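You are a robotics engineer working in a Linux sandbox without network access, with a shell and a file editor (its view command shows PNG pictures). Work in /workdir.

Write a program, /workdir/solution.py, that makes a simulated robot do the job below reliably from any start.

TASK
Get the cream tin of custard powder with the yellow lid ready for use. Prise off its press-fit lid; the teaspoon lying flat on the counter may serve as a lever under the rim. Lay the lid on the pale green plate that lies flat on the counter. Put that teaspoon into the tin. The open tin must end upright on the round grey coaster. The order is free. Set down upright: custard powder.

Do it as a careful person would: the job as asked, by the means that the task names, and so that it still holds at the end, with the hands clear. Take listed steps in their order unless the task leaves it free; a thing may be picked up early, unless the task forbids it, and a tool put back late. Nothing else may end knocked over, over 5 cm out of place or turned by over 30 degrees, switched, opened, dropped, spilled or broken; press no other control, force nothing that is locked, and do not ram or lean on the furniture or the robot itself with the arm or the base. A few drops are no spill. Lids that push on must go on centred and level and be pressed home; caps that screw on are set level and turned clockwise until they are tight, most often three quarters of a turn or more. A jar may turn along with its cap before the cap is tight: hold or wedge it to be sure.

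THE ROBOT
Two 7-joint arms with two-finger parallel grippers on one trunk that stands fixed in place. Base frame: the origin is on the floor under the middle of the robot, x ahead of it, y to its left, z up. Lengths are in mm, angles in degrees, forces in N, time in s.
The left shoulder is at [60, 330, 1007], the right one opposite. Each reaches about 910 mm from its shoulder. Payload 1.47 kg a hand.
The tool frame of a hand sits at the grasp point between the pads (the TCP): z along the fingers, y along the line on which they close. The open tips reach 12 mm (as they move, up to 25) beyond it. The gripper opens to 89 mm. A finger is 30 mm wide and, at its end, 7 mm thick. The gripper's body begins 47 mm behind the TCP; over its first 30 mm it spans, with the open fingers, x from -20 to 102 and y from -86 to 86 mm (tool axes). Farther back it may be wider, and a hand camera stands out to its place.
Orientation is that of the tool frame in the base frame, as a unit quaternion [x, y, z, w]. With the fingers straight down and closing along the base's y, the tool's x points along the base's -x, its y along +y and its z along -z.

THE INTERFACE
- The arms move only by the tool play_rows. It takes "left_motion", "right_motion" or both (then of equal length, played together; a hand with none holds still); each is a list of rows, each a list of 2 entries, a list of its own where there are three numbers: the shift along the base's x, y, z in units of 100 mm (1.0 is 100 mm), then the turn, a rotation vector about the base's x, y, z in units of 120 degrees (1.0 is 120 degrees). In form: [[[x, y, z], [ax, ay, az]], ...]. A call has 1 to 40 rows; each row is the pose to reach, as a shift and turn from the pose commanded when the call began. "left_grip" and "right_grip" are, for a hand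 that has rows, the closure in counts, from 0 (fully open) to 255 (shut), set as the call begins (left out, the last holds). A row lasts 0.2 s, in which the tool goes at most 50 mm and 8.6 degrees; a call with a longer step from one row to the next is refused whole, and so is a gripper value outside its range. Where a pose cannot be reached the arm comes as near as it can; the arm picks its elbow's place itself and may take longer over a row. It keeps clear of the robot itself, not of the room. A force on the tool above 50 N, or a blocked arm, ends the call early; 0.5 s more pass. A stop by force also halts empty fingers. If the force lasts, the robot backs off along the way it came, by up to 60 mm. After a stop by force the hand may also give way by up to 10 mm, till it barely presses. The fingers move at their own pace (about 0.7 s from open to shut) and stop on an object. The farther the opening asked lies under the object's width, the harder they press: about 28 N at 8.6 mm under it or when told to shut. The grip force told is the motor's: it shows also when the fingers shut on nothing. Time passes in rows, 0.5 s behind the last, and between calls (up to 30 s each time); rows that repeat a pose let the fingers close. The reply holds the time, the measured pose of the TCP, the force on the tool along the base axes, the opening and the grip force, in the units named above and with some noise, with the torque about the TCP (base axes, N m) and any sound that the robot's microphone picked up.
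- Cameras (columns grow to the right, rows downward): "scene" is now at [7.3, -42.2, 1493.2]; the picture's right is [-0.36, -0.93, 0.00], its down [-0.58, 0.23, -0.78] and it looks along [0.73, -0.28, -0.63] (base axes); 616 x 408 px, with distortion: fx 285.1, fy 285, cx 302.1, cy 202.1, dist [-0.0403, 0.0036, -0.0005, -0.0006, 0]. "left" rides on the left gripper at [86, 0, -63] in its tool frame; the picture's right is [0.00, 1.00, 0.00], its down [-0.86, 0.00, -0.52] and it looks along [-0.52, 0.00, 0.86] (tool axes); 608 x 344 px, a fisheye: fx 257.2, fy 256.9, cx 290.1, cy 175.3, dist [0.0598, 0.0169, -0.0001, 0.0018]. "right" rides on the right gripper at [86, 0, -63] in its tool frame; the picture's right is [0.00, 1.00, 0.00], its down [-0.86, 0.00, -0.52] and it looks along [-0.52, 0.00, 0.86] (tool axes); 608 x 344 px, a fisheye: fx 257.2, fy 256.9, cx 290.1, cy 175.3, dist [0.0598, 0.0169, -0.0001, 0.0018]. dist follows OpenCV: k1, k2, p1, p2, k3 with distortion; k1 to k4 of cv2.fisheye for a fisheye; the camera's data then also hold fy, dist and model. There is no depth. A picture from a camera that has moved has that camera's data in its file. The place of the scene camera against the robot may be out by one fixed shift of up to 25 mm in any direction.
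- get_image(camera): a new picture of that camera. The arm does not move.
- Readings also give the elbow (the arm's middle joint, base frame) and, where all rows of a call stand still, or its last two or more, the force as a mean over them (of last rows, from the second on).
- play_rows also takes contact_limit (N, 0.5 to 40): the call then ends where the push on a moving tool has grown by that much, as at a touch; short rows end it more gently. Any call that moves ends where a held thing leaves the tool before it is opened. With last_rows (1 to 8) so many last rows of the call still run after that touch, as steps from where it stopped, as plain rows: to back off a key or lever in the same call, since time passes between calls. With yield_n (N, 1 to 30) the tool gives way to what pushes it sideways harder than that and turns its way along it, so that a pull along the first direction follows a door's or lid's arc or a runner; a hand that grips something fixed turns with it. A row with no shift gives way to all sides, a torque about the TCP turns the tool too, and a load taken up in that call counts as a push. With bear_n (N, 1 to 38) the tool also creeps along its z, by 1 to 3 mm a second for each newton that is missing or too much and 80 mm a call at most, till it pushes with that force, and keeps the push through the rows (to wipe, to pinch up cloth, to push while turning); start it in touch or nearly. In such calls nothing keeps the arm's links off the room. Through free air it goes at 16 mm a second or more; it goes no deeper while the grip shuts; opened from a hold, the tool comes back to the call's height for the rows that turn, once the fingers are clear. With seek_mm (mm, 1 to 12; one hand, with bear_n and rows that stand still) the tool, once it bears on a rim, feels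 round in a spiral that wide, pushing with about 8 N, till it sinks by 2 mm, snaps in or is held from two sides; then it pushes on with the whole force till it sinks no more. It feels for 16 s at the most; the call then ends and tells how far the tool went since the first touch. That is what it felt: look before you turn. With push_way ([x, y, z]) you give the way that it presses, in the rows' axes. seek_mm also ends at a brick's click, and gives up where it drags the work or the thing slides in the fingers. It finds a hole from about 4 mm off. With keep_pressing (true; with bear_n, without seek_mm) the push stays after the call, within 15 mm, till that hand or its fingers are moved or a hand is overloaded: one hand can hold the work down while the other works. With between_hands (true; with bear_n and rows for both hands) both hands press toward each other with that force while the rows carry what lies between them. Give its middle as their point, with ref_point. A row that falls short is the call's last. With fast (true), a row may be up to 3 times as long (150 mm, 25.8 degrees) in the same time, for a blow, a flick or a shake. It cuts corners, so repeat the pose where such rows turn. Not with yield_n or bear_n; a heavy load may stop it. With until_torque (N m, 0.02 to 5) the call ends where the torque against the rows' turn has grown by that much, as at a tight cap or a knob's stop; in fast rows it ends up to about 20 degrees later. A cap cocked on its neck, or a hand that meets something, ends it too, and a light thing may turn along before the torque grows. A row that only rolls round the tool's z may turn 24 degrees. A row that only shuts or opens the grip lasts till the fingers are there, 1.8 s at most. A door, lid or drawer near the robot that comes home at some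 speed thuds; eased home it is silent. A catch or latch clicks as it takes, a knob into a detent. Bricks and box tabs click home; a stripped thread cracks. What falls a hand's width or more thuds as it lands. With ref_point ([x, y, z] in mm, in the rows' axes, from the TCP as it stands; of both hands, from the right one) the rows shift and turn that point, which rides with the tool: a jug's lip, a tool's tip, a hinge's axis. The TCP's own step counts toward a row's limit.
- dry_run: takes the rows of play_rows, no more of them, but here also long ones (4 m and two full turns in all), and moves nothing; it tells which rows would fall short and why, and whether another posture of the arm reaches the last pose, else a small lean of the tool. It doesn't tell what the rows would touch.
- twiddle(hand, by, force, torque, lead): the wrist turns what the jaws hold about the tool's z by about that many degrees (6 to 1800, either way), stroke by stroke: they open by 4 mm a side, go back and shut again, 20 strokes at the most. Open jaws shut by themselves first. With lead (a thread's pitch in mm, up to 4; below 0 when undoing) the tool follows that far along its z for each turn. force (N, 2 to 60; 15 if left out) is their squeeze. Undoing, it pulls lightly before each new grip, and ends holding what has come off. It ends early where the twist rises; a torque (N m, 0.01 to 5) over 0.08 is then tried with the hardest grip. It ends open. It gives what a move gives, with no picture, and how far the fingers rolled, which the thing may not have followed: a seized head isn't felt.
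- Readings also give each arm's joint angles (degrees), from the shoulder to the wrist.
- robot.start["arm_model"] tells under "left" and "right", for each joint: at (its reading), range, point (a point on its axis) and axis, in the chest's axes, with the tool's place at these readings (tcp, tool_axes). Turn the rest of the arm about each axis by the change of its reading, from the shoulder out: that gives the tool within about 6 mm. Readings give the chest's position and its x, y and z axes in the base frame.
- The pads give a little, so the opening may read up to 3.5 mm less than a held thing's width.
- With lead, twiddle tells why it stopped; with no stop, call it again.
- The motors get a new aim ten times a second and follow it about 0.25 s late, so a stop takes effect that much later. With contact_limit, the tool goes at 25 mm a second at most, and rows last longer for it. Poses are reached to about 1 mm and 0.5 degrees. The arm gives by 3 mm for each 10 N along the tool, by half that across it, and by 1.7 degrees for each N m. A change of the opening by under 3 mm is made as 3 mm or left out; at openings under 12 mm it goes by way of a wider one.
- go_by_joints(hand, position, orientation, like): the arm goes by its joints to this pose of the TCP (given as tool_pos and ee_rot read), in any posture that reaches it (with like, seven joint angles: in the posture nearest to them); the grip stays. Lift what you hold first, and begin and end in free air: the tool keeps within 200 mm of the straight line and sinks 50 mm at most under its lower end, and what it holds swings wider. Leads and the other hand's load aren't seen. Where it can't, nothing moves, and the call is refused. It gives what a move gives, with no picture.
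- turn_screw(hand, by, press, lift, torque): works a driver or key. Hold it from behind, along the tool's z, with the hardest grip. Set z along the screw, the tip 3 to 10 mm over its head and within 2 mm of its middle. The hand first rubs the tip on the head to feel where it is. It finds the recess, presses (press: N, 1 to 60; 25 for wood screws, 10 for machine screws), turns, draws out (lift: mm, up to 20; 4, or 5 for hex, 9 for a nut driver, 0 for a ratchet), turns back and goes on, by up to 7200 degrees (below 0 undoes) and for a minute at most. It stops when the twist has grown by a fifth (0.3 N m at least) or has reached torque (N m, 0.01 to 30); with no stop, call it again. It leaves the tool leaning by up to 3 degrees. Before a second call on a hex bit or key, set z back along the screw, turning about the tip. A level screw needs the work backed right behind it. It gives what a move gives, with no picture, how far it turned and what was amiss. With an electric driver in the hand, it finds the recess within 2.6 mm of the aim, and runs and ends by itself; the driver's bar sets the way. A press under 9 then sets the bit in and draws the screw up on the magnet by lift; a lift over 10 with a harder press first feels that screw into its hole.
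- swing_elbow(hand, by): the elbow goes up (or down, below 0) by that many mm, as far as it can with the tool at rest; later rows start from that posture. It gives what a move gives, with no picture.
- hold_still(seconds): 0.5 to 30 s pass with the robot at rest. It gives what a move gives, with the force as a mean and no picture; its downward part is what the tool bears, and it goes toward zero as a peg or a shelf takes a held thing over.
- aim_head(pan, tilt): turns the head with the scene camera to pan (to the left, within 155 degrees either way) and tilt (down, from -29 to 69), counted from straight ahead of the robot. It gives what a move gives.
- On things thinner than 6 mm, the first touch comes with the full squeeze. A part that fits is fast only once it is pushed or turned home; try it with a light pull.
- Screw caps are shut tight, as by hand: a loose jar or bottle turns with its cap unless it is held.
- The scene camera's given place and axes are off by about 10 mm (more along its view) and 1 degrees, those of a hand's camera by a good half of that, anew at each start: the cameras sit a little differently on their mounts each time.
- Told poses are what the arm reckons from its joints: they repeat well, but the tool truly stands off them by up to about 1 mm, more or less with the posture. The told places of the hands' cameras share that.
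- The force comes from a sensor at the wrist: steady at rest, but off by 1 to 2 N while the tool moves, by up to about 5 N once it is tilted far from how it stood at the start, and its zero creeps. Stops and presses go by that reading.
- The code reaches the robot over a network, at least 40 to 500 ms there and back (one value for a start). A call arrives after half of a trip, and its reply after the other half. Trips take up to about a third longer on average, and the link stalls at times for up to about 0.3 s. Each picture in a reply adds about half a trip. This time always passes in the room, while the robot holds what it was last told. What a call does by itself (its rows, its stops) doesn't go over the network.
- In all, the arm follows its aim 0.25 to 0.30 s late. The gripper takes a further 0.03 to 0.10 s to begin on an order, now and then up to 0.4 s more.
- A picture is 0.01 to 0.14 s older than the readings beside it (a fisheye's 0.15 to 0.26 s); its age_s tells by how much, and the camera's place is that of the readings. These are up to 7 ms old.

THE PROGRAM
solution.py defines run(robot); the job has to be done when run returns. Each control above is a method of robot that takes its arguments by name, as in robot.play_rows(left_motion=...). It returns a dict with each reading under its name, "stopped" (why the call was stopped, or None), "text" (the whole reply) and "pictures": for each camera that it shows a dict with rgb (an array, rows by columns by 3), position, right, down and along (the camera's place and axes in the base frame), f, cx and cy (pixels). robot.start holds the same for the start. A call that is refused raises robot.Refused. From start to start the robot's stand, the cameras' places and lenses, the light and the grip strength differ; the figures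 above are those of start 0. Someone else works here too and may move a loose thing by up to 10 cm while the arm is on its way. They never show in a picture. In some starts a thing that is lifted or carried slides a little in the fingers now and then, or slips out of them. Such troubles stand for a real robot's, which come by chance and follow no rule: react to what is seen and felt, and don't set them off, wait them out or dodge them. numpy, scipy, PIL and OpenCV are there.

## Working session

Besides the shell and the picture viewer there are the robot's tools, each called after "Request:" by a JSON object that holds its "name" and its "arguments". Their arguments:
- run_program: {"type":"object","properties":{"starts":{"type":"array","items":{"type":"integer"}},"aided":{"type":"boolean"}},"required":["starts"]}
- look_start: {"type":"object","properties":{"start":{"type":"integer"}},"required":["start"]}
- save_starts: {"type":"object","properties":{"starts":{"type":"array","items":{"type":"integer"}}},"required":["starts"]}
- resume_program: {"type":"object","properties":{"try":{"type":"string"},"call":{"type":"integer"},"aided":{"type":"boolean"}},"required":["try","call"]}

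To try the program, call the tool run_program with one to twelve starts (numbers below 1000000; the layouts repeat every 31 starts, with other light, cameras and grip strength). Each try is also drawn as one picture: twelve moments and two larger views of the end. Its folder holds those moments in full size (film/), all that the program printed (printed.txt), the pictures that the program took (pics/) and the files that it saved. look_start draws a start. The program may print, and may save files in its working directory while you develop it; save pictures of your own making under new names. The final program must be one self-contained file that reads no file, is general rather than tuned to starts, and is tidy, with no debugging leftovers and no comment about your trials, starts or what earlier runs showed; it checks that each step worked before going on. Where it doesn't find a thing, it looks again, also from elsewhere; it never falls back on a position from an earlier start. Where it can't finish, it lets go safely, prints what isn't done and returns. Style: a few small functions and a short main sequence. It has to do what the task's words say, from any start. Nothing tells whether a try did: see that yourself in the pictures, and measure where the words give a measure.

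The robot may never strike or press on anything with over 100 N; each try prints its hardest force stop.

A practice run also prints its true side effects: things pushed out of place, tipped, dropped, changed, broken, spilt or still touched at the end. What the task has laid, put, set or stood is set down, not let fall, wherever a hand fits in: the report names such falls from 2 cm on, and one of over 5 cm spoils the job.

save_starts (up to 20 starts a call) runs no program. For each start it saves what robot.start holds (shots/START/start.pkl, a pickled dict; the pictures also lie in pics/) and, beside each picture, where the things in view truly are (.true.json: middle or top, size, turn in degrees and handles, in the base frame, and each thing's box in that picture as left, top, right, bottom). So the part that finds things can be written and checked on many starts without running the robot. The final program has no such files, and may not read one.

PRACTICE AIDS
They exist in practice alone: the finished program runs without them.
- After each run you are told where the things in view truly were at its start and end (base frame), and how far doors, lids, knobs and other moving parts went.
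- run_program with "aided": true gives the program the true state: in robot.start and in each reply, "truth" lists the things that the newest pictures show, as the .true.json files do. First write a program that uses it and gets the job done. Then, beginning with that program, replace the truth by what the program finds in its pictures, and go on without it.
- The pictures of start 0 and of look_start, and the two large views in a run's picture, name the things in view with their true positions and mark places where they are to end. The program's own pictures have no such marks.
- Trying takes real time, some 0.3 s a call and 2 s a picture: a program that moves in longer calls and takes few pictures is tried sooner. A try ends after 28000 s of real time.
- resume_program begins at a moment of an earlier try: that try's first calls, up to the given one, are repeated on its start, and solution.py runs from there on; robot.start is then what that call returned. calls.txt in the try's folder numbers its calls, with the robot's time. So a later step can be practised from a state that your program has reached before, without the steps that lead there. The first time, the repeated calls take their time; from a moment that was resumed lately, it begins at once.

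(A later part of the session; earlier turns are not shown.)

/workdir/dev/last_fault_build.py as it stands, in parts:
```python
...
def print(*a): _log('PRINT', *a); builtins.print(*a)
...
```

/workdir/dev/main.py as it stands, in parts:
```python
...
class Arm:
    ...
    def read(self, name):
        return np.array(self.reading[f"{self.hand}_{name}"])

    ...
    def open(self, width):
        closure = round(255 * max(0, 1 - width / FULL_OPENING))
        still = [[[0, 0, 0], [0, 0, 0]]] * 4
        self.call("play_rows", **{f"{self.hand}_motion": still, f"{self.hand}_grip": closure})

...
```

View /workdir/dev/ends.png

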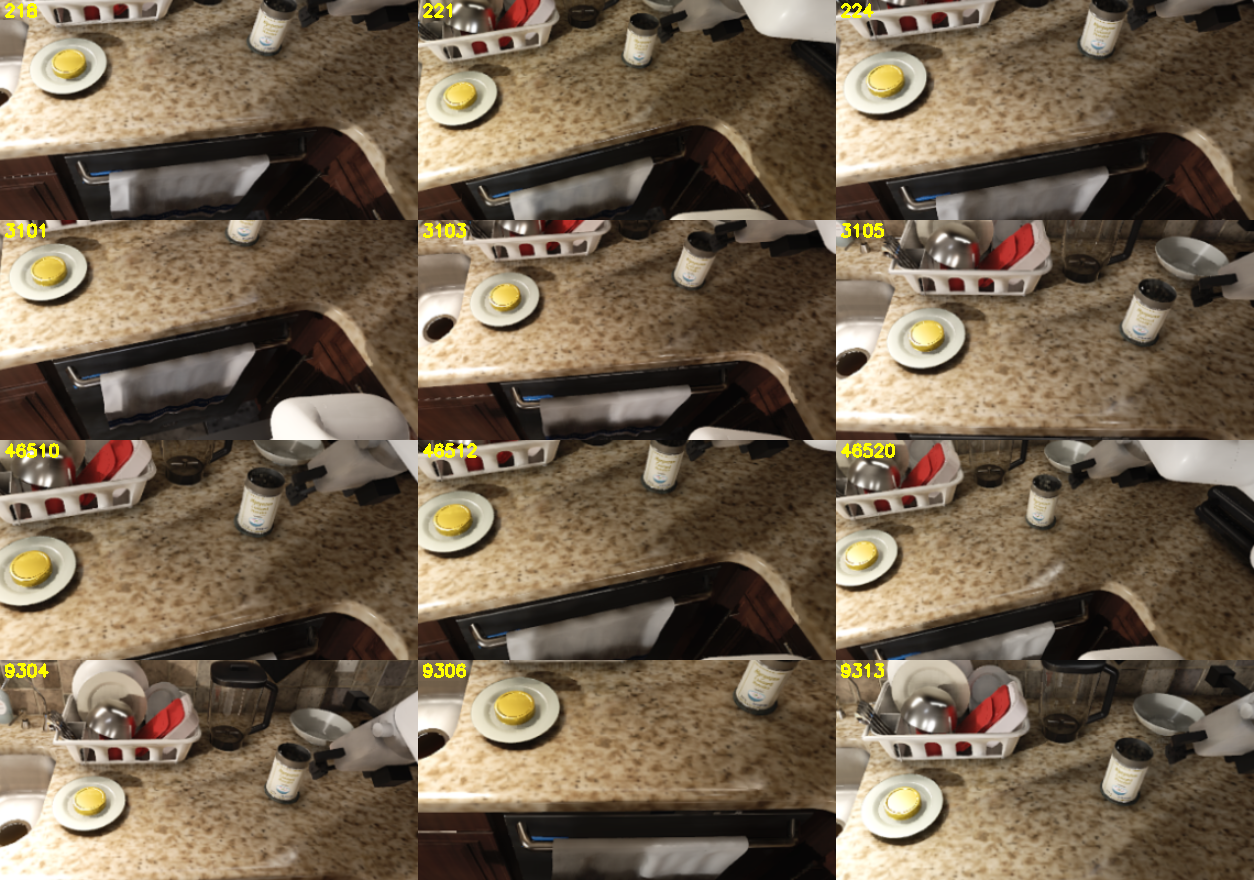

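View /workdir/runs/022_start9306/film.png

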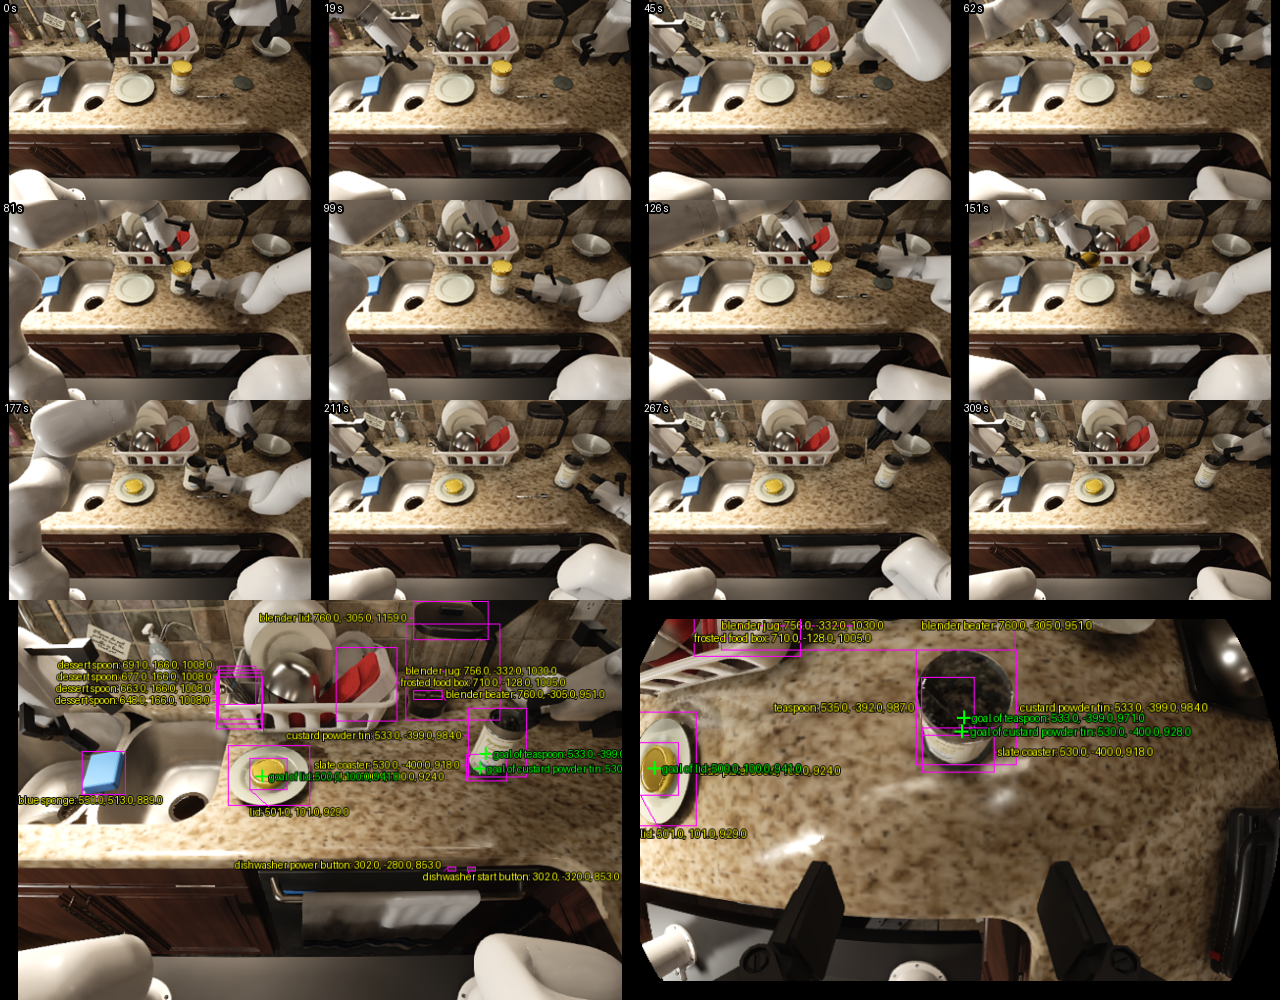

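Request:
{"name": "run_program", "arguments": {"starts": [611,4242,8675,15015,31337,65001,123456,271828,314159,555001,777123,999331]}}

```text
start 611: the program ran to its end; ended at 278 s after 174 calls; force stops 0; side effects: none; picture: runs/023_start611/film.png
truly, at the start (base frame, mm): custard powder tin middle [500.0, -50.0, 978.0], turned -90.0 degrees; lid middle [500.0, -50.0, 1035.0], turned -90.0 degrees; side plate middle [500.0, 150.0, 924.0], turned -90.0 degrees; slate coaster middle [530.0, -350.0, 918.0], turned -90.0 degrees; teaspoon middle [450.0, -190.0, 918.0], turned -90.0 degrees; dessert spoon middle [648.0, 216.0, 1008.0], turned 92.0 degrees; dessert spoon middle [663.0, 216.0, 1008.0], turned 93.0 degrees; dessert spoon middle [677.0, 216.0, 1008.0], turned 93.0 degrees; small steel bowl middle [722.0, 92.0, 1039.0], turned -67.0 degrees
truly, at the end (base frame, mm): custard powder tin middle [531.0, -347.0, 984.0], turned -119.0 degrees; lid middle [501.0, 149.0, 929.0], turned -90.0 degrees; side plate middle [500.0, 150.0, 924.0], turned -90.0 degrees; slate coaster middle [530.0, -350.0, 918.0], turned -90.0 degrees; teaspoon middle [530.0, -339.0, 987.0], turned -95.0 degrees; dessert spoon middle [648.0, 216.0, 1008.0], turned 92.0 degrees; dessert spoon middle [663.0, 216.0, 1008.0], turned 93.0 degrees; dessert spoon middle [677.0, 216.0, 1008.0], turned 93.0 degrees; dessert spoon middle [691.0, 216.0, 1008.0], turned 94.0 degrees; blender lid middle [760.0, -255.0, 1159.0], turned -98.0 degrees; blue sponge middle [550.0, 563.0, 889.0]; blender jug middle [756.0, -282.0, 1030.0], turned -98.0 degrees; red beaker middle [686.0, 99.0, 968.0], turned -92.0 degrees; small steel bowl middle [722.0, 92.0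, 1039.0], turned -67.0 degrees; blender beater middle [760.0, -255.0, 951.0], turned to 0.0 degrees (shut 0.0, open 360.0); red pillar candle middle [715.0, -355.0, 1460.0], turned -90.0 degrees
truly, parts that move: blender beater turns from 0 (shut) to 360 (open) degrees: 0 at the start, 0 to 0 on the way, 0 at the end
Done.

start 4242: the program ran to its end; ended at 299 s after 174 calls; force stops 0; side effects: none; picture: runs/023_start4242/film.png
truly, at the start (base frame, mm): custard powder tin middle [500.0, -50.0, 978.0], turned -90.0 degrees; lid middle [500.0, -50.0, 1035.0], turned -90.0 degrees; side plate middle [500.0, 150.0, 924.0], turned -90.0 degrees; slate coaster middle [530.0, -350.0, 918.0], turned -90.0 degrees; teaspoon middle [450.0, -190.0, 918.0], turned -90.0 degrees; dessert spoon middle [648.0, 216.0, 1008.0], turned 92.0 degrees
truly, at the end (base frame, mm): custard powder tin middle [528.0, -350.0, 984.0], turned -119.0 degrees; lid middle [501.0, 149.0, 929.0], turned -94.0 degrees; side plate middle [500.0, 150.0, 924.0], turned -90.0 degrees; slate coaster middle [530.0, -350.0, 918.0], turned -90.0 degrees; teaspoon middle [530.0, -343.0, 987.0], turned -96.0 degrees; dessert spoon middle [648.0, 216.0, 1008.0], turned 92.0 degrees; dessert spoon middle [663.0, 216.0, 1008.0], turned 93.0 degrees; dessert spoon middle [677.0, 216.0, 1008.0], turned 93.0 degrees; dessert spoon middle [691.0, 216.0, 1008.0], turned 94.0 degrees; blender lid middle [760.0, -255.0, 1159.0], turned -98.0 degrees; blue sponge middle [550.0, 563.0, 889.0]; blender jug middle [756.0, -282.0, 1030.0], turned -98.0 degrees; red beaker middle [686.0, 99.0, 968.0], turned -92.0 degrees; small steel bowl middle [722.0, 92.0, 1039.0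], turned -67.0 degrees; blender beater middle [760.0, -255.0, 951.0], turned to 0.0 degrees (shut 0.0, open 360.0); red pillar candle middle [715.0, -355.0, 1460.0], turned -90.0 degrees
truly, parts that move: blender beater turns from 0 (shut) to 360 (open) degrees: 0 at the start, 0 to 0 on the way, 0 at the end
Done.

start 8675: the program ran to its end; ended at 254 s after 174 calls; force stops 0; side effects: none; picture: runs/023_start8675/film.png
truly, at the start (base frame, mm): custard powder tin middle [500.0, -50.0, 978.0], turned -90.0 degrees; lid middle [500.0, -50.0, 1035.0], turned -90.0 degrees; side plate middle [500.0, 150.0, 924.0], turned -90.0 degrees; slate coaster middle [530.0, -350.0, 918.0], turned -90.0 degrees; teaspoon middle [450.0, -190.0, 918.0], turned -90.0 degrees; dessert spoon middle [648.0, 216.0, 1008.0], turned 92.0 degrees; dessert spoon middle [663.0, 216.0, 1008.0], turned 93.0 degrees; small steel bowl middle [722.0, 92.0, 1039.0], turned -67.0 degrees
truly, at the end (base frame, mm): custard powder tin middle [534.0, -349.0, 984.0], turned -119.0 degrees; lid middle [500.0, 150.0, 929.0], turned -90.0 degrees; side plate middle [500.0, 150.0, 924.0], turned -90.0 degrees; slate coaster middle [530.0, -350.0, 918.0], turned -90.0 degrees; teaspoon middle [536.0, -339.0, 988.0], turned -104.0 degrees; dessert spoon middle [648.0, 216.0, 1008.0], turned 92.0 degrees; dessert spoon middle [663.0, 216.0, 1008.0], turned 93.0 degrees; dessert spoon middle [677.0, 216.0, 1008.0], turned 93.0 degrees; dessert spoon middle [691.0, 216.0, 1008.0], turned 94.0 degrees; blue sponge middle [550.0, 563.0, 889.0]; blender lid middle [760.0, -255.0, 1159.0], turned -98.0 degrees; blender jug middle [756.0, -282.0, 1030.0],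 turned -98.0 degrees; red beaker middle [686.0, 99.0, 968.0], turned -92.0 degrees; small steel bowl middle [722.0, 92.0, 1039.0], turned -67.0 degrees; blender beater middle [760.0, -255.0, 951.0], turned to 0.0 degrees (shut 0.0, open 360.0)
truly, parts that move: blender beater turns from 0 (shut) to 360 (open) degrees: 0 at the start, 0 to 0 on the way, 0 at the end
Done.

start 15015: the program ran to its end; ended at 323 s after 206 calls; force stops 0; side effects: none; picture: runs/023_start15015/film.png
truly, at the start (base frame, mm): custard powder tin middle [500.0, -50.0, 978.0], turned -90.0 degrees; lid middle [500.0, -50.0, 1035.0], turned -90.0 degrees; side plate middle [500.0, 150.0, 924.0], turned -90.0 degrees; slate coaster middle [530.0, -350.0, 918.0], turned -90.0 degrees; teaspoon middle [450.0, -190.0, 918.0], turned -90.0 degrees; dessert spoon middle [648.0, 216.0, 1008.0], turned 92.0 degrees; dessert spoon middle [663.0, 216.0, 1008.0], turned 93.0 degrees; small steel bowl middle [722.0, 92.0, 1039.0], turned -67.0 degrees; dessert spoon middle [677.0, 216.0, 1008.0], turned 93.0 degrees; red beaker middle [686.0, 99.0, 968.0], turned -92.0 degrees; dessert spoon middle [691.0, 216.0, 1008.0], turned 94.0 degrees; red box lid middle [705.0, -10.0, 991.0], turned -90.0 degrees; long red box lid middle [710.0, -34.0, 1005.0], turned -90.0 degrees; frosted food box middle [710.0, -78.0, 1005.0], turned -90.0 degrees; white dish rack middle [750.0, 50.0, 978.0], turned -90.0 degrees
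truly, at the end (base frame, mm): custard powder tin middle [529.0, -350.0, 984.0], turned -118.0 degrees; lid middle [500.0, 150.0, 929.0], turned -90.0 degrees; side plate middle [500.0, 150.0, 924.0], turned -90.0 degrees; slate coaster middle [530.0, -350.0, 918.0], turned -90.0 degrees; teaspoon middle [529.0, -345.0, 988.0], turned -96.0 degrees; dessert spoon middle [648.0, 216.0, 1008.0], turned 92.0 degrees; dessert spoon middle [663.0, 216.0, 1008.0], turned 93.0 degrees; dessert spoon middle [677.0, 216.0, 1008.0], turned 93.0 degrees; dishwasher start button middle [302.0, -270.0, 853.0], slid to -0.0 (shut 0.0, open 3.0); dessert spoon middle [691.0, 216.0, 1008.0], turned 94.0 degrees; dishwasher power button middle [302.0, -230.0, 853.0], slid to -0.0 (shut 0.0, open 3.0); blender lid middle [760.0, -255.0, 1159.0], turned -98.0 degrees; blue sponge middle [550.0, 563.0, 889.0]; blender jug middle [756.0, -282.0, 1030.0], turned -98.0 degrees; red beaker middle [686.0, 99.0, 968.0], turned -92.0 degrees; small steel bowl middle [722.0, 92.0, 1039.0], turned -67.0 degrees
truly, parts that move: dishwasher start button slides from 0 (shut) to 3 (open) mm: -0 at the start, -0 to -0 on the way, -0 at the end; dishwasher power button slides from 0 (shut) to 3 (open) mm: -0 at the start, -0 to -0 on the way, -0 at the end; blender beater turns from 0 (shut) to 360 (open) degrees: 0 at the start, 0 to 0 on the way, 0 at the end
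spoon_in_tin: the teaspoon is not seen where it was
Done.

start 31337: the program ran to its end; ended at 423 s after 251 calls; force stops 0; side effects: none; picture: runs/023_start31337/film.png
truly, at the start (base frame, mm): custard powder tin middle [500.0, -50.0, 978.0], turned -90.0 degrees; lid middle [500.0, -50.0, 1035.0], turned -90.0 degrees; side plate middle [500.0, 150.0, 924.0], turned -90.0 degrees; slate coaster middle [530.0, -350.0, 918.0], turned -90.0 degrees; teaspoon middle [450.0, -190.0, 918.0], turned -90.0 degrees; dessert spoon middle [648.0, 216.0, 1008.0], turned 92.0 degrees; dessert spoon middle [663.0, 216.0, 1008.0], turned 93.0 degrees; dessert spoon middle [677.0, 216.0, 1008.0], turned 93.0 degrees; dessert spoon middle [691.0, 216.0, 1008.0], turned 94.0 degrees; small steel bowl middle [722.0, 92.0, 1039.0], turned -67.0 degrees; red beaker middle [686.0, 99.0, 968.0], turned -92.0 degrees; red box lid middle [705.0, -10.0, 991.0], turned -90.0 degrees; long red box lid middle [710.0, -34.0, 1005.0], turned -90.0 degrees; frosted food box middle [710.0, -78.0, 1005.0], turned -90.0 degrees
truly, at the end (base frame, mm): custard powder tin middle [530.0, -351.0, 984.0], turned -122.0 degrees; lid middle [502.0, 150.0, 929.0], turned -93.0 degrees; side plate middle [500.0, 150.0, 924.0], turned -90.0 degrees; slate coaster middle [530.0, -350.0, 918.0], turned -90.0 degrees; teaspoon middle [532.0, -345.0, 987.0], turned -100.0 degrees; dessert spoon middle [648.0, 216.0, 1008.0], turned 92.0 degrees; dessert spoon middle [663.0, 216.0, 1008.0], turned 93.0 degrees; dessert spoon middle [677.0, 216.0, 1008.0], turned 93.0 degrees; dessert spoon middle [691.0, 216.0, 1008.0], turned 94.0 degrees; blue sponge middle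 [550.0, 563.0, 889.0]; blender lid middle [760.0, -255.0, 1159.0], turned -98.0 degrees; blender jug middle [756.0, -282.0, 1030.0], turned -98.0 degrees; red beaker middle [686.0, 99.0, 968.0], turned -92.0 degrees; small steel bowl middle [722.0, 92.0, 1039.0], turned -67.0 degrees; blender beater middle [760.0, -255.0, 951.0], turned to 0.0 degrees (shut 0.0, open 360.0); red pillar candle middle [715.0, -355.0, 1460.0], turned -90.0 degrees
truly, parts that move: blender beater turns from 0 (shut) to 360 (open) degrees: 0 at the start, 0 to 0 on the way, 0 at the end
spoon_in_tin: the right hand does not hold what it should
spoon_in_tin: the right hand does not hold what it should
spoon_in_tin: the right hand does not hold what it should
Done.

start 65001: the program ran to its end; ended at 386 s after 249 calls; force stops 0; side effects: none; picture: runs/023_start65001/film.png
truly, at the start (base frame, mm): custard powder tin middle [500.0, -50.0, 978.0], turned -90.0 degrees; lid middle [500.0, -50.0, 1035.0], turned -90.0 degrees; side plate middle [500.0, 150.0, 924.0], turned -90.0 degrees; slate coaster middle [530.0, -350.0, 918.0], turned -90.0 degrees; teaspoon middle [450.0, -190.0, 918.0], turned -90.0 degrees; dessert spoon middle [648.0, 216.0, 1008.0], turned 92.0 degrees; dessert spoon middle [663.0, 216.0, 1008.0], turned 93.0 degrees; dishwasher power button middle [302.0, -230.0, 853.0], slid to -0.0 (shut 0.0, open 3.0); dishwasher start button middle [302.0, -270.0, 853.0], slid to -0.0 (shut 0.0, open 3.0); small steel bowl middle [722.0, 92.0, 1039.0], turned -67.0 degrees; dessert spoon middle [677.0, 216.0, 1008.0], turned 93.0 degrees
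truly, at the end (base frame, mm): custard powder tin middle [532.0, -348.0, 984.0], turned -128.0 degrees; lid middle [502.0, 150.0, 929.0], turned -95.0 degrees; side plate middle [500.0, 150.0, 924.0], turned -90.0 degrees; slate coaster middle [530.0, -350.0, 918.0], turned -90.0 degrees; teaspoon middle [534.0, -340.0, 987.0], turned -101.0 degrees; dessert spoon middle [648.0, 216.0, 1008.0], turned 92.0 degrees; dessert spoon middle [663.0, 216.0, 1008.0], turned 93.0 degrees; dessert spoon middle [677.0, 216.0, 1008.0], turned 93.0 degrees; dishwasher start button middle [302.0, -270.0, 853.0], slid to -0.0 (shut 0.0, open 3.0); dessert spoon middle [691.0, 216.0, 1008.0], turned 94.0 degrees; dishwasher power button middle [302.0, -230.0, 853.0], slid to -0.0 (shut 0.0, open 3.0); blender lid middle [760.0, -255.0, 1159.0], turned -98.0 degrees; blue sponge middle [550.0, 563.0, 889.0]; blender jug middle [756.0, -282.0, 1030.0], turned -98.0 degrees; red beaker middle [686.0, 99.0, 968.0], turned -92.0 degrees; small steel bowl middle [722.0, 92.0, 1039.0], turned -67.0 degrees
truly, parts that move: dishwasher power button slides from 0 (shut) to 3 (open) mm: -0 at the start, -0 to -0 on the way, -0 at the end; dishwasher start button slides from 0 (shut) to 3 (open) mm: -0 at the start, -0 to -0 on the way, -0 at the end; blender beater turns from 0 (shut) to 360 (open) degrees: 0 at the start, 0 to 0 on the way, 0 at the end
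tin_on_coaster: the tin has slid down in the fingers
tin_on_coaster: the tin has slid down in the fingers
spoon_in_tin: the right hand does not hold what it should
Done.

start 123456: the program ran to its end; ended at 337 s after 188 calls; force stops 0; side effects: none; picture: runs/023_start123456/film.png
truly, at the start (base frame, mm): custard powder tin middle [500.0, -50.0, 978.0], turned -90.0 degrees; lid middle [500.0, -50.0, 1035.0], turned -90.0 degrees; side plate middle [500.0, 150.0, 924.0], turned -90.0 degrees; slate coaster middle [530.0, -350.0, 918.0], turned -90.0 degrees; teaspoon middle [450.0, -190.0, 918.0], turned -90.0 degrees; dessert spoon middle [648.0, 216.0, 1008.0], turned 92.0 degrees; dessert spoon middle [663.0, 216.0, 1008.0], turned 93.0 degrees; dishwasher power button middle [302.0, -230.0, 853.0], slid to -0.0 (shut 0.0, open 3.0); dessert spoon middle [677.0, 216.0, 1008.0], turned 93.0 degrees; dishwasher start button middle [302.0, -270.0, 853.0], slid to -0.0 (shut 0.0, open 3.0); dessert spoon middle [691.0, 216.0, 1008.0], turned 94.0 degrees; small steel bowl middle [722.0, 92.0, 1039.0], turned -67.0 degrees; red beaker middle [686.0, 99.0, 968.0], turned -92.0 degrees; red box lid middle [705.0, -10.0, 991.0], turned -90.0 degrees; long red box lid middle [710.0, -34.0, 1005.0], turned -90.0 degrees; blender lid middle [760.0, -255.0, 1159.0], turned -98.0 degrees
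truly, at the end (base frame, mm): custard powder tin middle [530.0, -350.0, 984.0], turned -118.0 degrees; lid middle [500.0, 149.0, 929.0], turned -90.0 degrees; side plate middle [500.0, 150.0, 924.0], turned -90.0 degrees; slate coaster middle [530.0, -350.0, 918.0], turned -90.0 degrees; teaspoon middle [533.0, -344.0, 987.0], turned -95.0 degrees; dessert spoon middle [648.0, 216.0, 1008.0], turned 92.0 degrees; dessert spoon middle [663.0, 216.0, 1008.0], turned 93.0 degrees; dessert spoon middle [677.0, 216.0, 1008.0], turned 93.0 degrees; dishwasher start button middle [302.0, -270.0, 853.0], slid to -0.0 (shut 0.0, open 3.0); dessert spoon middle [691.0, 216.0, 1008.0], turned 94.0 degrees; dishwasher power button middle [302.0, -230.0, 853.0], slid to -0.0 (shut 0.0, open 3.0); blender lid middle [760.0, -255.0, 1159.0], turned -98.0 degrees; blue sponge middle [550.0, 563.0, 889.0]; blender jug middle [756.0, -282.0, 1030.0], turned -98.0 degrees; red beaker middle [686.0, 99.0, 968.0], turned -92.0 degrees; small steel bowl middle [722.0, 92.0, 1039.0], turned -67.0 degrees
truly, parts that move: dishwasher power button slides from 0 (shut) to 3 (open) mm: -0 at the start, -0 to -0 on the way, -0 at the end; dishwasher start button slides from 0 (shut) to 3 (open) mm: -0 at the start, -0 to -0 on the way, -0 at the end; blender beater turns from 0 (shut) to 360 (open) degrees: 0 at the start, 0 to 0 on the way, 0 at the end
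spoon_in_tin: the teaspoon has moved
Done.

start 271828: the program ran to its end; ended at 267 s after 174 calls; force stops 0; side effects: none; picture: runs/023_start271828/film.png
truly, at the start (base frame, mm): custard powder tin middle [500.0, -50.0, 978.0], turned -90.0 degrees; lid middle [500.0, -50.0, 1035.0], turned -90.0 degrees; side plate middle [500.0, 150.0, 924.0], turned -90.0 degrees; slate coaster middle [530.0, -350.0, 918.0], turned -90.0 degrees; teaspoon middle [450.0, -190.0, 918.0], turned -90.0 degrees; dessert spoon middle [648.0, 216.0, 1008.0], turned 92.0 degrees; dessert spoon middle [663.0, 216.0, 1008.0], turned 93.0 degrees; dessert spoon middle [677.0, 216.0, 1008.0], turned 93.0 degrees; dessert spoon middle [691.0, 216.0, 1008.0], turned 94.0 degrees; small steel bowl middle [722.0, 92.0, 1039.0], turned -67.0 degrees; red beaker middle [686.0, 99.0, 968.0], turned -92.0 degrees; red box lid middle [705.0, -10.0, 991.0], turned -90.0 degrees; long red box lid middle [710.0, -34.0, 1005.0], turned -90.0 degrees
truly, at the end (base frame, mm): custard powder tin middle [528.0, -348.0, 984.0], turned -117.0 degrees; lid middle [501.0, 149.0, 929.0], turned -90.0 degrees; side plate middle [500.0, 150.0, 924.0], turned -90.0 degrees; slate coaster middle [530.0, -350.0, 918.0], turned -90.0 degrees; teaspoon middle [526.0, -340.0, 987.0], turned -93.0 degrees; dessert spoon middle [648.0, 216.0, 1008.0], turned 92.0 degrees; dessert spoon middle [663.0, 216.0, 1008.0], turned 93.0 degrees; dessert spoon middle [677.0, 216.0, 1008.0], turned 93.0 degrees; dessert spoon middle [691.0, 216.0, 1008.0], turned 94.0 degrees; blender lid middle [760.0, -255.0, 1159.0], turned -98.0 degrees; blue sponge middle [550.0, 563.0, 889.0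]; blender jug middle [756.0, -282.0, 1030.0], turned -98.0 degrees; red beaker middle [686.0, 99.0, 968.0], turned -92.0 degrees; small steel bowl middle [722.0, 92.0, 1039.0], turned -67.0 degrees; blender beater middle [760.0, -255.0, 951.0], turned to 0.0 degrees (shut 0.0, open 360.0); red pillar candle middle [715.0, -355.0, 1460.0], turned -90.0 degrees
truly, parts that move: blender beater turns from 0 (shut) to 360 (open) degrees: 0 at the start, 0 to 0 on the way, 0 at the end
Done.

start 314159: the program ran to its end; ended at 354 s after 189 calls; force stops 0; side effects: none; picture: runs/023_start314159/film.png
truly, at the start (base frame, mm): custard powder tin middle [500.0, -50.0, 978.0], turned -90.0 degrees; lid middle [500.0, -50.0, 1035.0], turned -90.0 degrees; side plate middle [500.0, 150.0, 924.0], turned -90.0 degrees; slate coaster middle [530.0, -350.0, 918.0], turned -90.0 degrees; teaspoon middle [450.0, -190.0, 918.0], turned -90.0 degrees; dessert spoon middle [648.0, 216.0, 1008.0], turned 92.0 degrees; dessert spoon middle [663.0, 216.0, 1008.0], turned 93.0 degrees; dessert spoon middle [677.0, 216.0, 1008.0], turned 93.0 degrees
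truly, at the end (base frame, mm): custard powder tin middle [531.0, -349.0, 984.0], turned -118.0 degrees; lid middle [500.0, 149.0, 929.0], turned -90.0 degrees; side plate middle [500.0, 150.0, 924.0], turned -90.0 degrees; slate coaster middle [530.0, -350.0, 918.0], turned -90.0 degrees; teaspoon middle [531.0, -342.0, 987.0], turned -100.0 degrees; dessert spoon middle [648.0, 216.0, 1008.0], turned 92.0 degrees; dessert spoon middle [663.0, 216.0, 1008.0], turned 93.0 degrees; dessert spoon middle [677.0, 216.0, 1008.0], turned 93.0 degrees; dessert spoon middle [691.0, 216.0, 1008.0], turned 94.0 degrees; blue sponge middle [550.0, 563.0, 889.0]; blender lid middle [760.0, -255.0, 1159.0], turned -98.0 degrees; blender jug middle [756.0, -282.0, 1030.0], turned -98.0 degrees; red beaker middle [686.0, 99.0, 968.0], turned -92.0 degrees; small steel bowl middle [722.0, 92.0, 1039.0], turned -67.0 degrees; blender beater middle [760.0, -255.0, 951.0], turned to 0.0 degrees (shut 0.0, open 360.0)
truly, parts that move: blender beater turns from 0 (shut) to 360 (open) degrees: 0 at the start, 0 to 0 on the way, 0 at the end
spoon_in_tin: the teaspoon has moved
Done.

start 555001: the program ran to its end; ended at 264 s after 173 calls; force stops 0; side effects: none; picture: runs/023_start555001/film.png
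truly, at the start (base frame, mm): custard powder tin middle [500.0, -50.0, 978.0], turned -90.0 degrees; lid middle [500.0, -50.0, 1035.0], turned -90.0 degrees; side plate middle [500.0, 150.0, 924.0], turned -90.0 degrees; slate coaster middle [530.0, -350.0, 918.0], turned -90.0 degrees; teaspoon middle [450.0, -190.0, 918.0], turned -90.0 degrees; dessert spoon middle [648.0, 216.0, 1008.0], turned 92.0 degrees; dessert spoon middle [663.0, 216.0, 1008.0], turned 93.0 degrees; dishwasher power button middle [302.0, -230.0, 853.0], slid to -0.0 (shut 0.0, open 3.0); dessert spoon middle [677.0, 216.0, 1008.0], turned 93.0 degrees; dishwasher start button middle [302.0, -270.0, 853.0], slid to -0.0 (shut 0.0, open 3.0); dessert spoon middle [691.0, 216.0, 1008.0], turned 94.0 degrees; small steel bowl middle [722.0, 92.0, 1039.0], turned -67.0 degrees; red beaker middle [686.0, 99.0, 968.0], turned -92.0 degrees; red box lid middle [705.0, -10.0, 991.0], turned -90.0 degrees; long red box lid middle [710.0, -34.0, 1005.0], turned -90.0 degrees; blender lid middle [760.0, -255.0, 1159.0], turned -98.0 degrees
truly, at the end (base frame, mm): custard powder tin middle [530.0, -348.0, 984.0], turned -118.0 degrees; lid middle [500.0, 149.0, 929.0], turned -90.0 degrees; side plate middle [500.0, 150.0, 924.0], turned -90.0 degrees; slate coaster middle [530.0, -350.0, 918.0], turned -90.0 degrees; teaspoon middle [532.0, -340.0, 987.0], turned -96.0 degrees; dessert spoon middle [648.0, 216.0, 1008.0], turned 92.0 degrees; dessert spoon middle [663.0, 216.0, 1008.0], turned 93.0 degrees; dessert spoon middle [677.0, 216.0, 1008.0], turned 93.0 degrees; dishwasher start button middle [302.0, -270.0, 853.0], slid to -0.0 (shut 0.0, open 3.0); dessert spoon middle [691.0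, 216.0, 1008.0], turned 94.0 degrees; dishwasher power button middle [302.0, -230.0, 853.0], slid to -0.0 (shut 0.0, open 3.0); blender lid middle [760.0, -255.0, 1159.0], turned -98.0 degrees; blue sponge middle [550.0, 563.0, 889.0]; blender jug middle [756.0, -282.0, 1030.0], turned -98.0 degrees; red beaker middle [686.0, 99.0, 968.0], turned -92.0 degrees; small steel bowl middle [722.0, 92.0, 1039.0], turned -67.0 degrees
truly, parts that move: dishwasher power button slides from 0 (shut) to 3 (open) mm: -0 at the start, -0 to -0 on the way, -0 at the end; dishwasher start button slides from 0 (shut) to 3 (open) mm: -0 at the start, -0 to -0 on the way, -0 at the end; blender beater turns from 0 (shut) to 360 (open) degrees: 0 at the start, 0 to 0 on the way, 0 at the end
Done.

start 777123: the program ran to its end; ended at 252 s after 174 calls; force stops 0; side effects: none; picture: runs/023_start777123/film.png
truly, at the start (base frame, mm): custard powder tin middle [500.0, -50.0, 978.0], turned -90.0 degrees; lid middle [500.0, -50.0, 1035.0], turned -90.0 degrees; side plate middle [500.0, 150.0, 924.0], turned -90.0 degrees; slate coaster middle [530.0, -350.0, 918.0], turned -90.0 degrees; teaspoon middle [450.0, -190.0, 918.0], turned -90.0 degrees; blender lid middle [760.0, -255.0, 1159.0], turned -98.0 degrees; dessert spoon middle [648.0, 216.0, 1008.0], turned 92.0 degrees; dessert spoon middle [663.0, 216.0, 1008.0], turned 93.0 degrees; frosted food box middle [710.0, -78.0, 1005.0], turned -90.0 degrees
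truly, at the end (base frame, mm): custard powder tin middle [528.0, -349.0, 984.0], turned -124.0 degrees; lid middle [500.0, 149.0, 929.0], turned -90.0 degrees; side plate middle [500.0, 150.0, 924.0], turned -90.0 degrees; slate coaster middle [530.0, -350.0, 918.0], turned -90.0 degrees; teaspoon middle [528.0, -342.0, 987.0], turned -96.0 degrees; dessert spoon middle [648.0, 216.0, 1008.0], turned 92.0 degrees; dessert spoon middle [663.0, 216.0, 1008.0], turned 93.0 degrees; dessert spoon middle [677.0, 216.0, 1008.0], turned 93.0 degrees; dessert spoon middle [691.0, 216.0, 1008.0], turned 94.0 degrees; blender lid middle [760.0, -255.0, 1159.0], turned -98.0 degrees; blue sponge middle [550.0, 563.0, 889.0]; blender jug middle [756.0, -282.0, 1030.0], turned -98.0 degrees; red beaker middle [686.0, 99.0, 968.0], turned -92.0 degrees; small steel bowl middle [722.0, 92.0, 1039.0], turned -67.0 degrees; blender beater middle [760.0, -255.0, 951.0], turned to 0.0 degrees (shut 0.0, open 360.0); red pillar candle middle [715.0, -355.0, 1460.0], turned -90.0 degrees
truly, parts that move: blender beater turns from 0 (shut) to 360 (open) degrees: 0 at the start, 0 to 0 on the way, 0 at the end
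Done.

start 999331: the program ran to its end; ended at 266 s after 174 calls; force stops 0; side effects: none; picture: runs/023_start999331/film.png
truly, at the start (base frame, mm): custard powder tin middle [500.0, -50.0, 978.0], turned -90.0 degrees; lid middle [500.0, -50.0, 1035.0], turned -90.0 degrees; side plate middle [500.0, 150.0, 924.0], turned -90.0 degrees; slate coaster middle [530.0, -350.0, 918.0], turned -90.0 degrees; teaspoon middle [450.0, -190.0, 918.0], turned -90.0 degrees; dessert spoon middle [648.0, 216.0, 1008.0], turned 92.0 degrees
truly, at the end (base frame, mm): custard powder tin middle [531.0, -349.0, 984.0], turned -118.0 degrees; lid middle [501.0, 148.0, 929.0], turned -90.0 degrees; side plate middle [500.0, 150.0, 924.0], turned -90.0 degrees; slate coaster middle [530.0, -350.0, 918.0], turned -90.0 degrees; teaspoon middle [534.0, -342.0, 987.0], turned -97.0 degrees; dessert spoon middle [648.0, 216.0, 1008.0], turned 92.0 degrees; dessert spoon middle [663.0, 216.0, 1008.0], turned 93.0 degrees; dessert spoon middle [677.0, 216.0, 1008.0], turned 93.0 degrees; dessert spoon middle [691.0, 216.0, 1008.0], turned 94.0 degrees; blue sponge middle [550.0, 563.0, 889.0]; blender lid middle [760.0, -255.0, 1159.0], turned -98.0 degrees; blender jug middle [756.0, -282.0, 1030.0], turned -98.0 degrees; red beaker middle [686.0, 99.0, 968.0], turned -92.0 degrees; small steel bowl middle [722.0, 92.0, 1039.0], turned -67.0 degrees; blender beater middle [760.0, -255.0, 951.0], turned to 0.0 degrees (shut 0.0, open 360.0); red pillar candle middle [715.0, -355.0, 1460.0], turned -90.0 degrees
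truly, parts that move: blender beater turns from 0 (shut) to 360 (open) degrees: 0 at the start, 0 to 0 on the way, 0 at the end
Done.
```

```bash
cd /workdir && python3 - <<'EOF'
import cv2,glob,numpy as np,ast,re
tiles=[]
for d in sorted(glob.glob('runs/023_*')):
    im=cv2.imread(sorted(glob.glob(d+'/film/*.png'))[-1])
    t=cv2.resize(im[70:330,150:600],None,fx=0.92,fy=0.92)
    cv2.putText(t,d[14:],(4,16),0,0.55,(0,255,255),2); tiles.append(t)
cv2.imwrite('dev/ends.png',np.vstack([np.hstack(tiles[i:i+3]) for i in range(0,12,3)]))
src=open('solution.py').read()
names=set(re.findall(r'^(?:def|class) (\w+)|^    def (\w+)|^([A-Z_]+) =',src,re.M))
print('unused:',[n for t in names for n in t if n and len(re.findall(r'\b'+n+r'\b',src))<2])
EOF
cmp solution.py dev/main.py && echo same; grep -nE "truth|pickle|imwrite|[^._]open\(|trial[s ]|start [0-9]" solution.py; grep -v "^Done" runs/02[23]_*/printed.txt | sed 's#runs/##; s#/printed.txt##' | uniq -c
```

```text
unused: ['run']
same
329:    def open(self, width):
      2 022_start221:tin_on_coaster: the tin has slid down in the fingers
      1 022_start3103:spoon_in_tin: the right hand does not hold what it should
      1 022_start3103:spoon_in_tin: the teaspoon is not seen where it was
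      1 022_start9306:lid_off_tin: the left hand does not hold what it should
      1 022_start9306:lid_off_tin: it found no way there; nothing moved
      1 022_start9313:spoon_in_tin: the right hand does not hold what it should
      1 023_start123456:spoon_in_tin: the teaspoon has moved
      1 023_start15015:spoon_in_tin: the teaspoon is not seen where it was
      3 023_start31337:spoon_in_tin: the right hand does not hold what it should
      1 023_start314159:spoon_in_tin: the teaspoon has moved
      2 023_start65001:tin_on_coaster: the tin has slid down in the fingers
      1 023_start65001:spoon_in_tin: the right hand does not hold what it should
```

View /workdir/dev/ends.png

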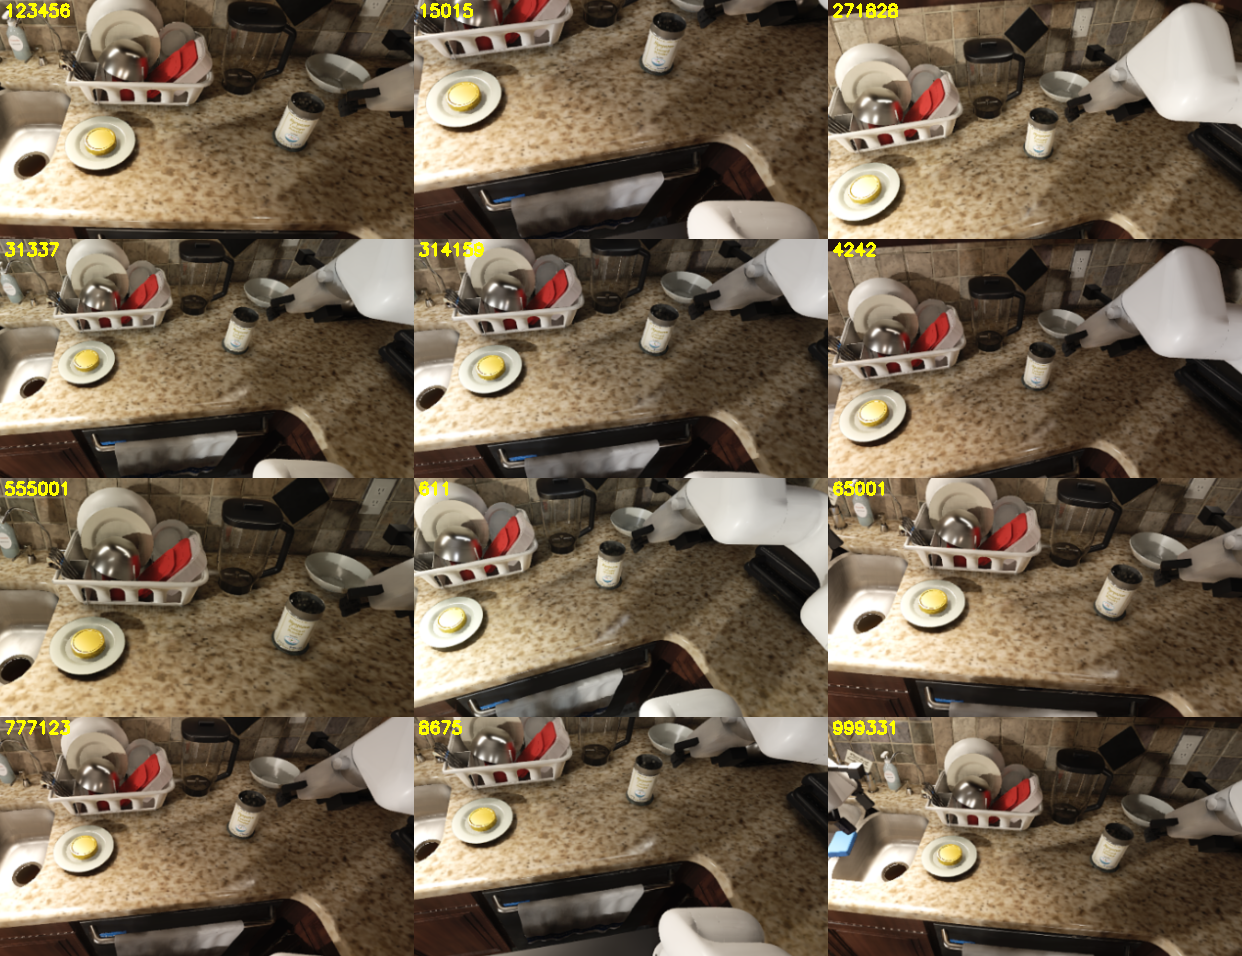

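View /workdir/runs/023_start31337/film.png

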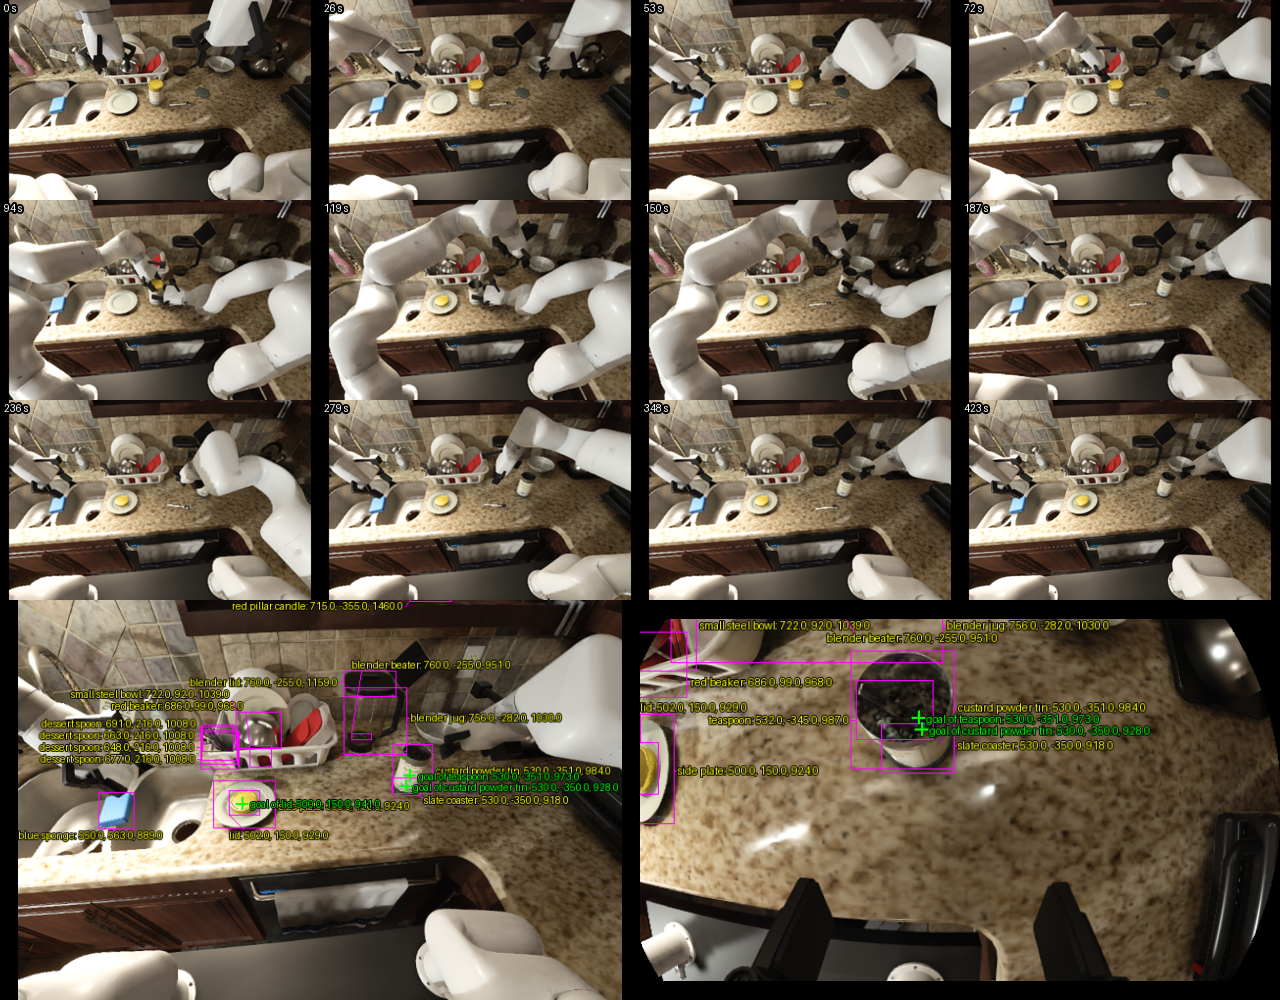

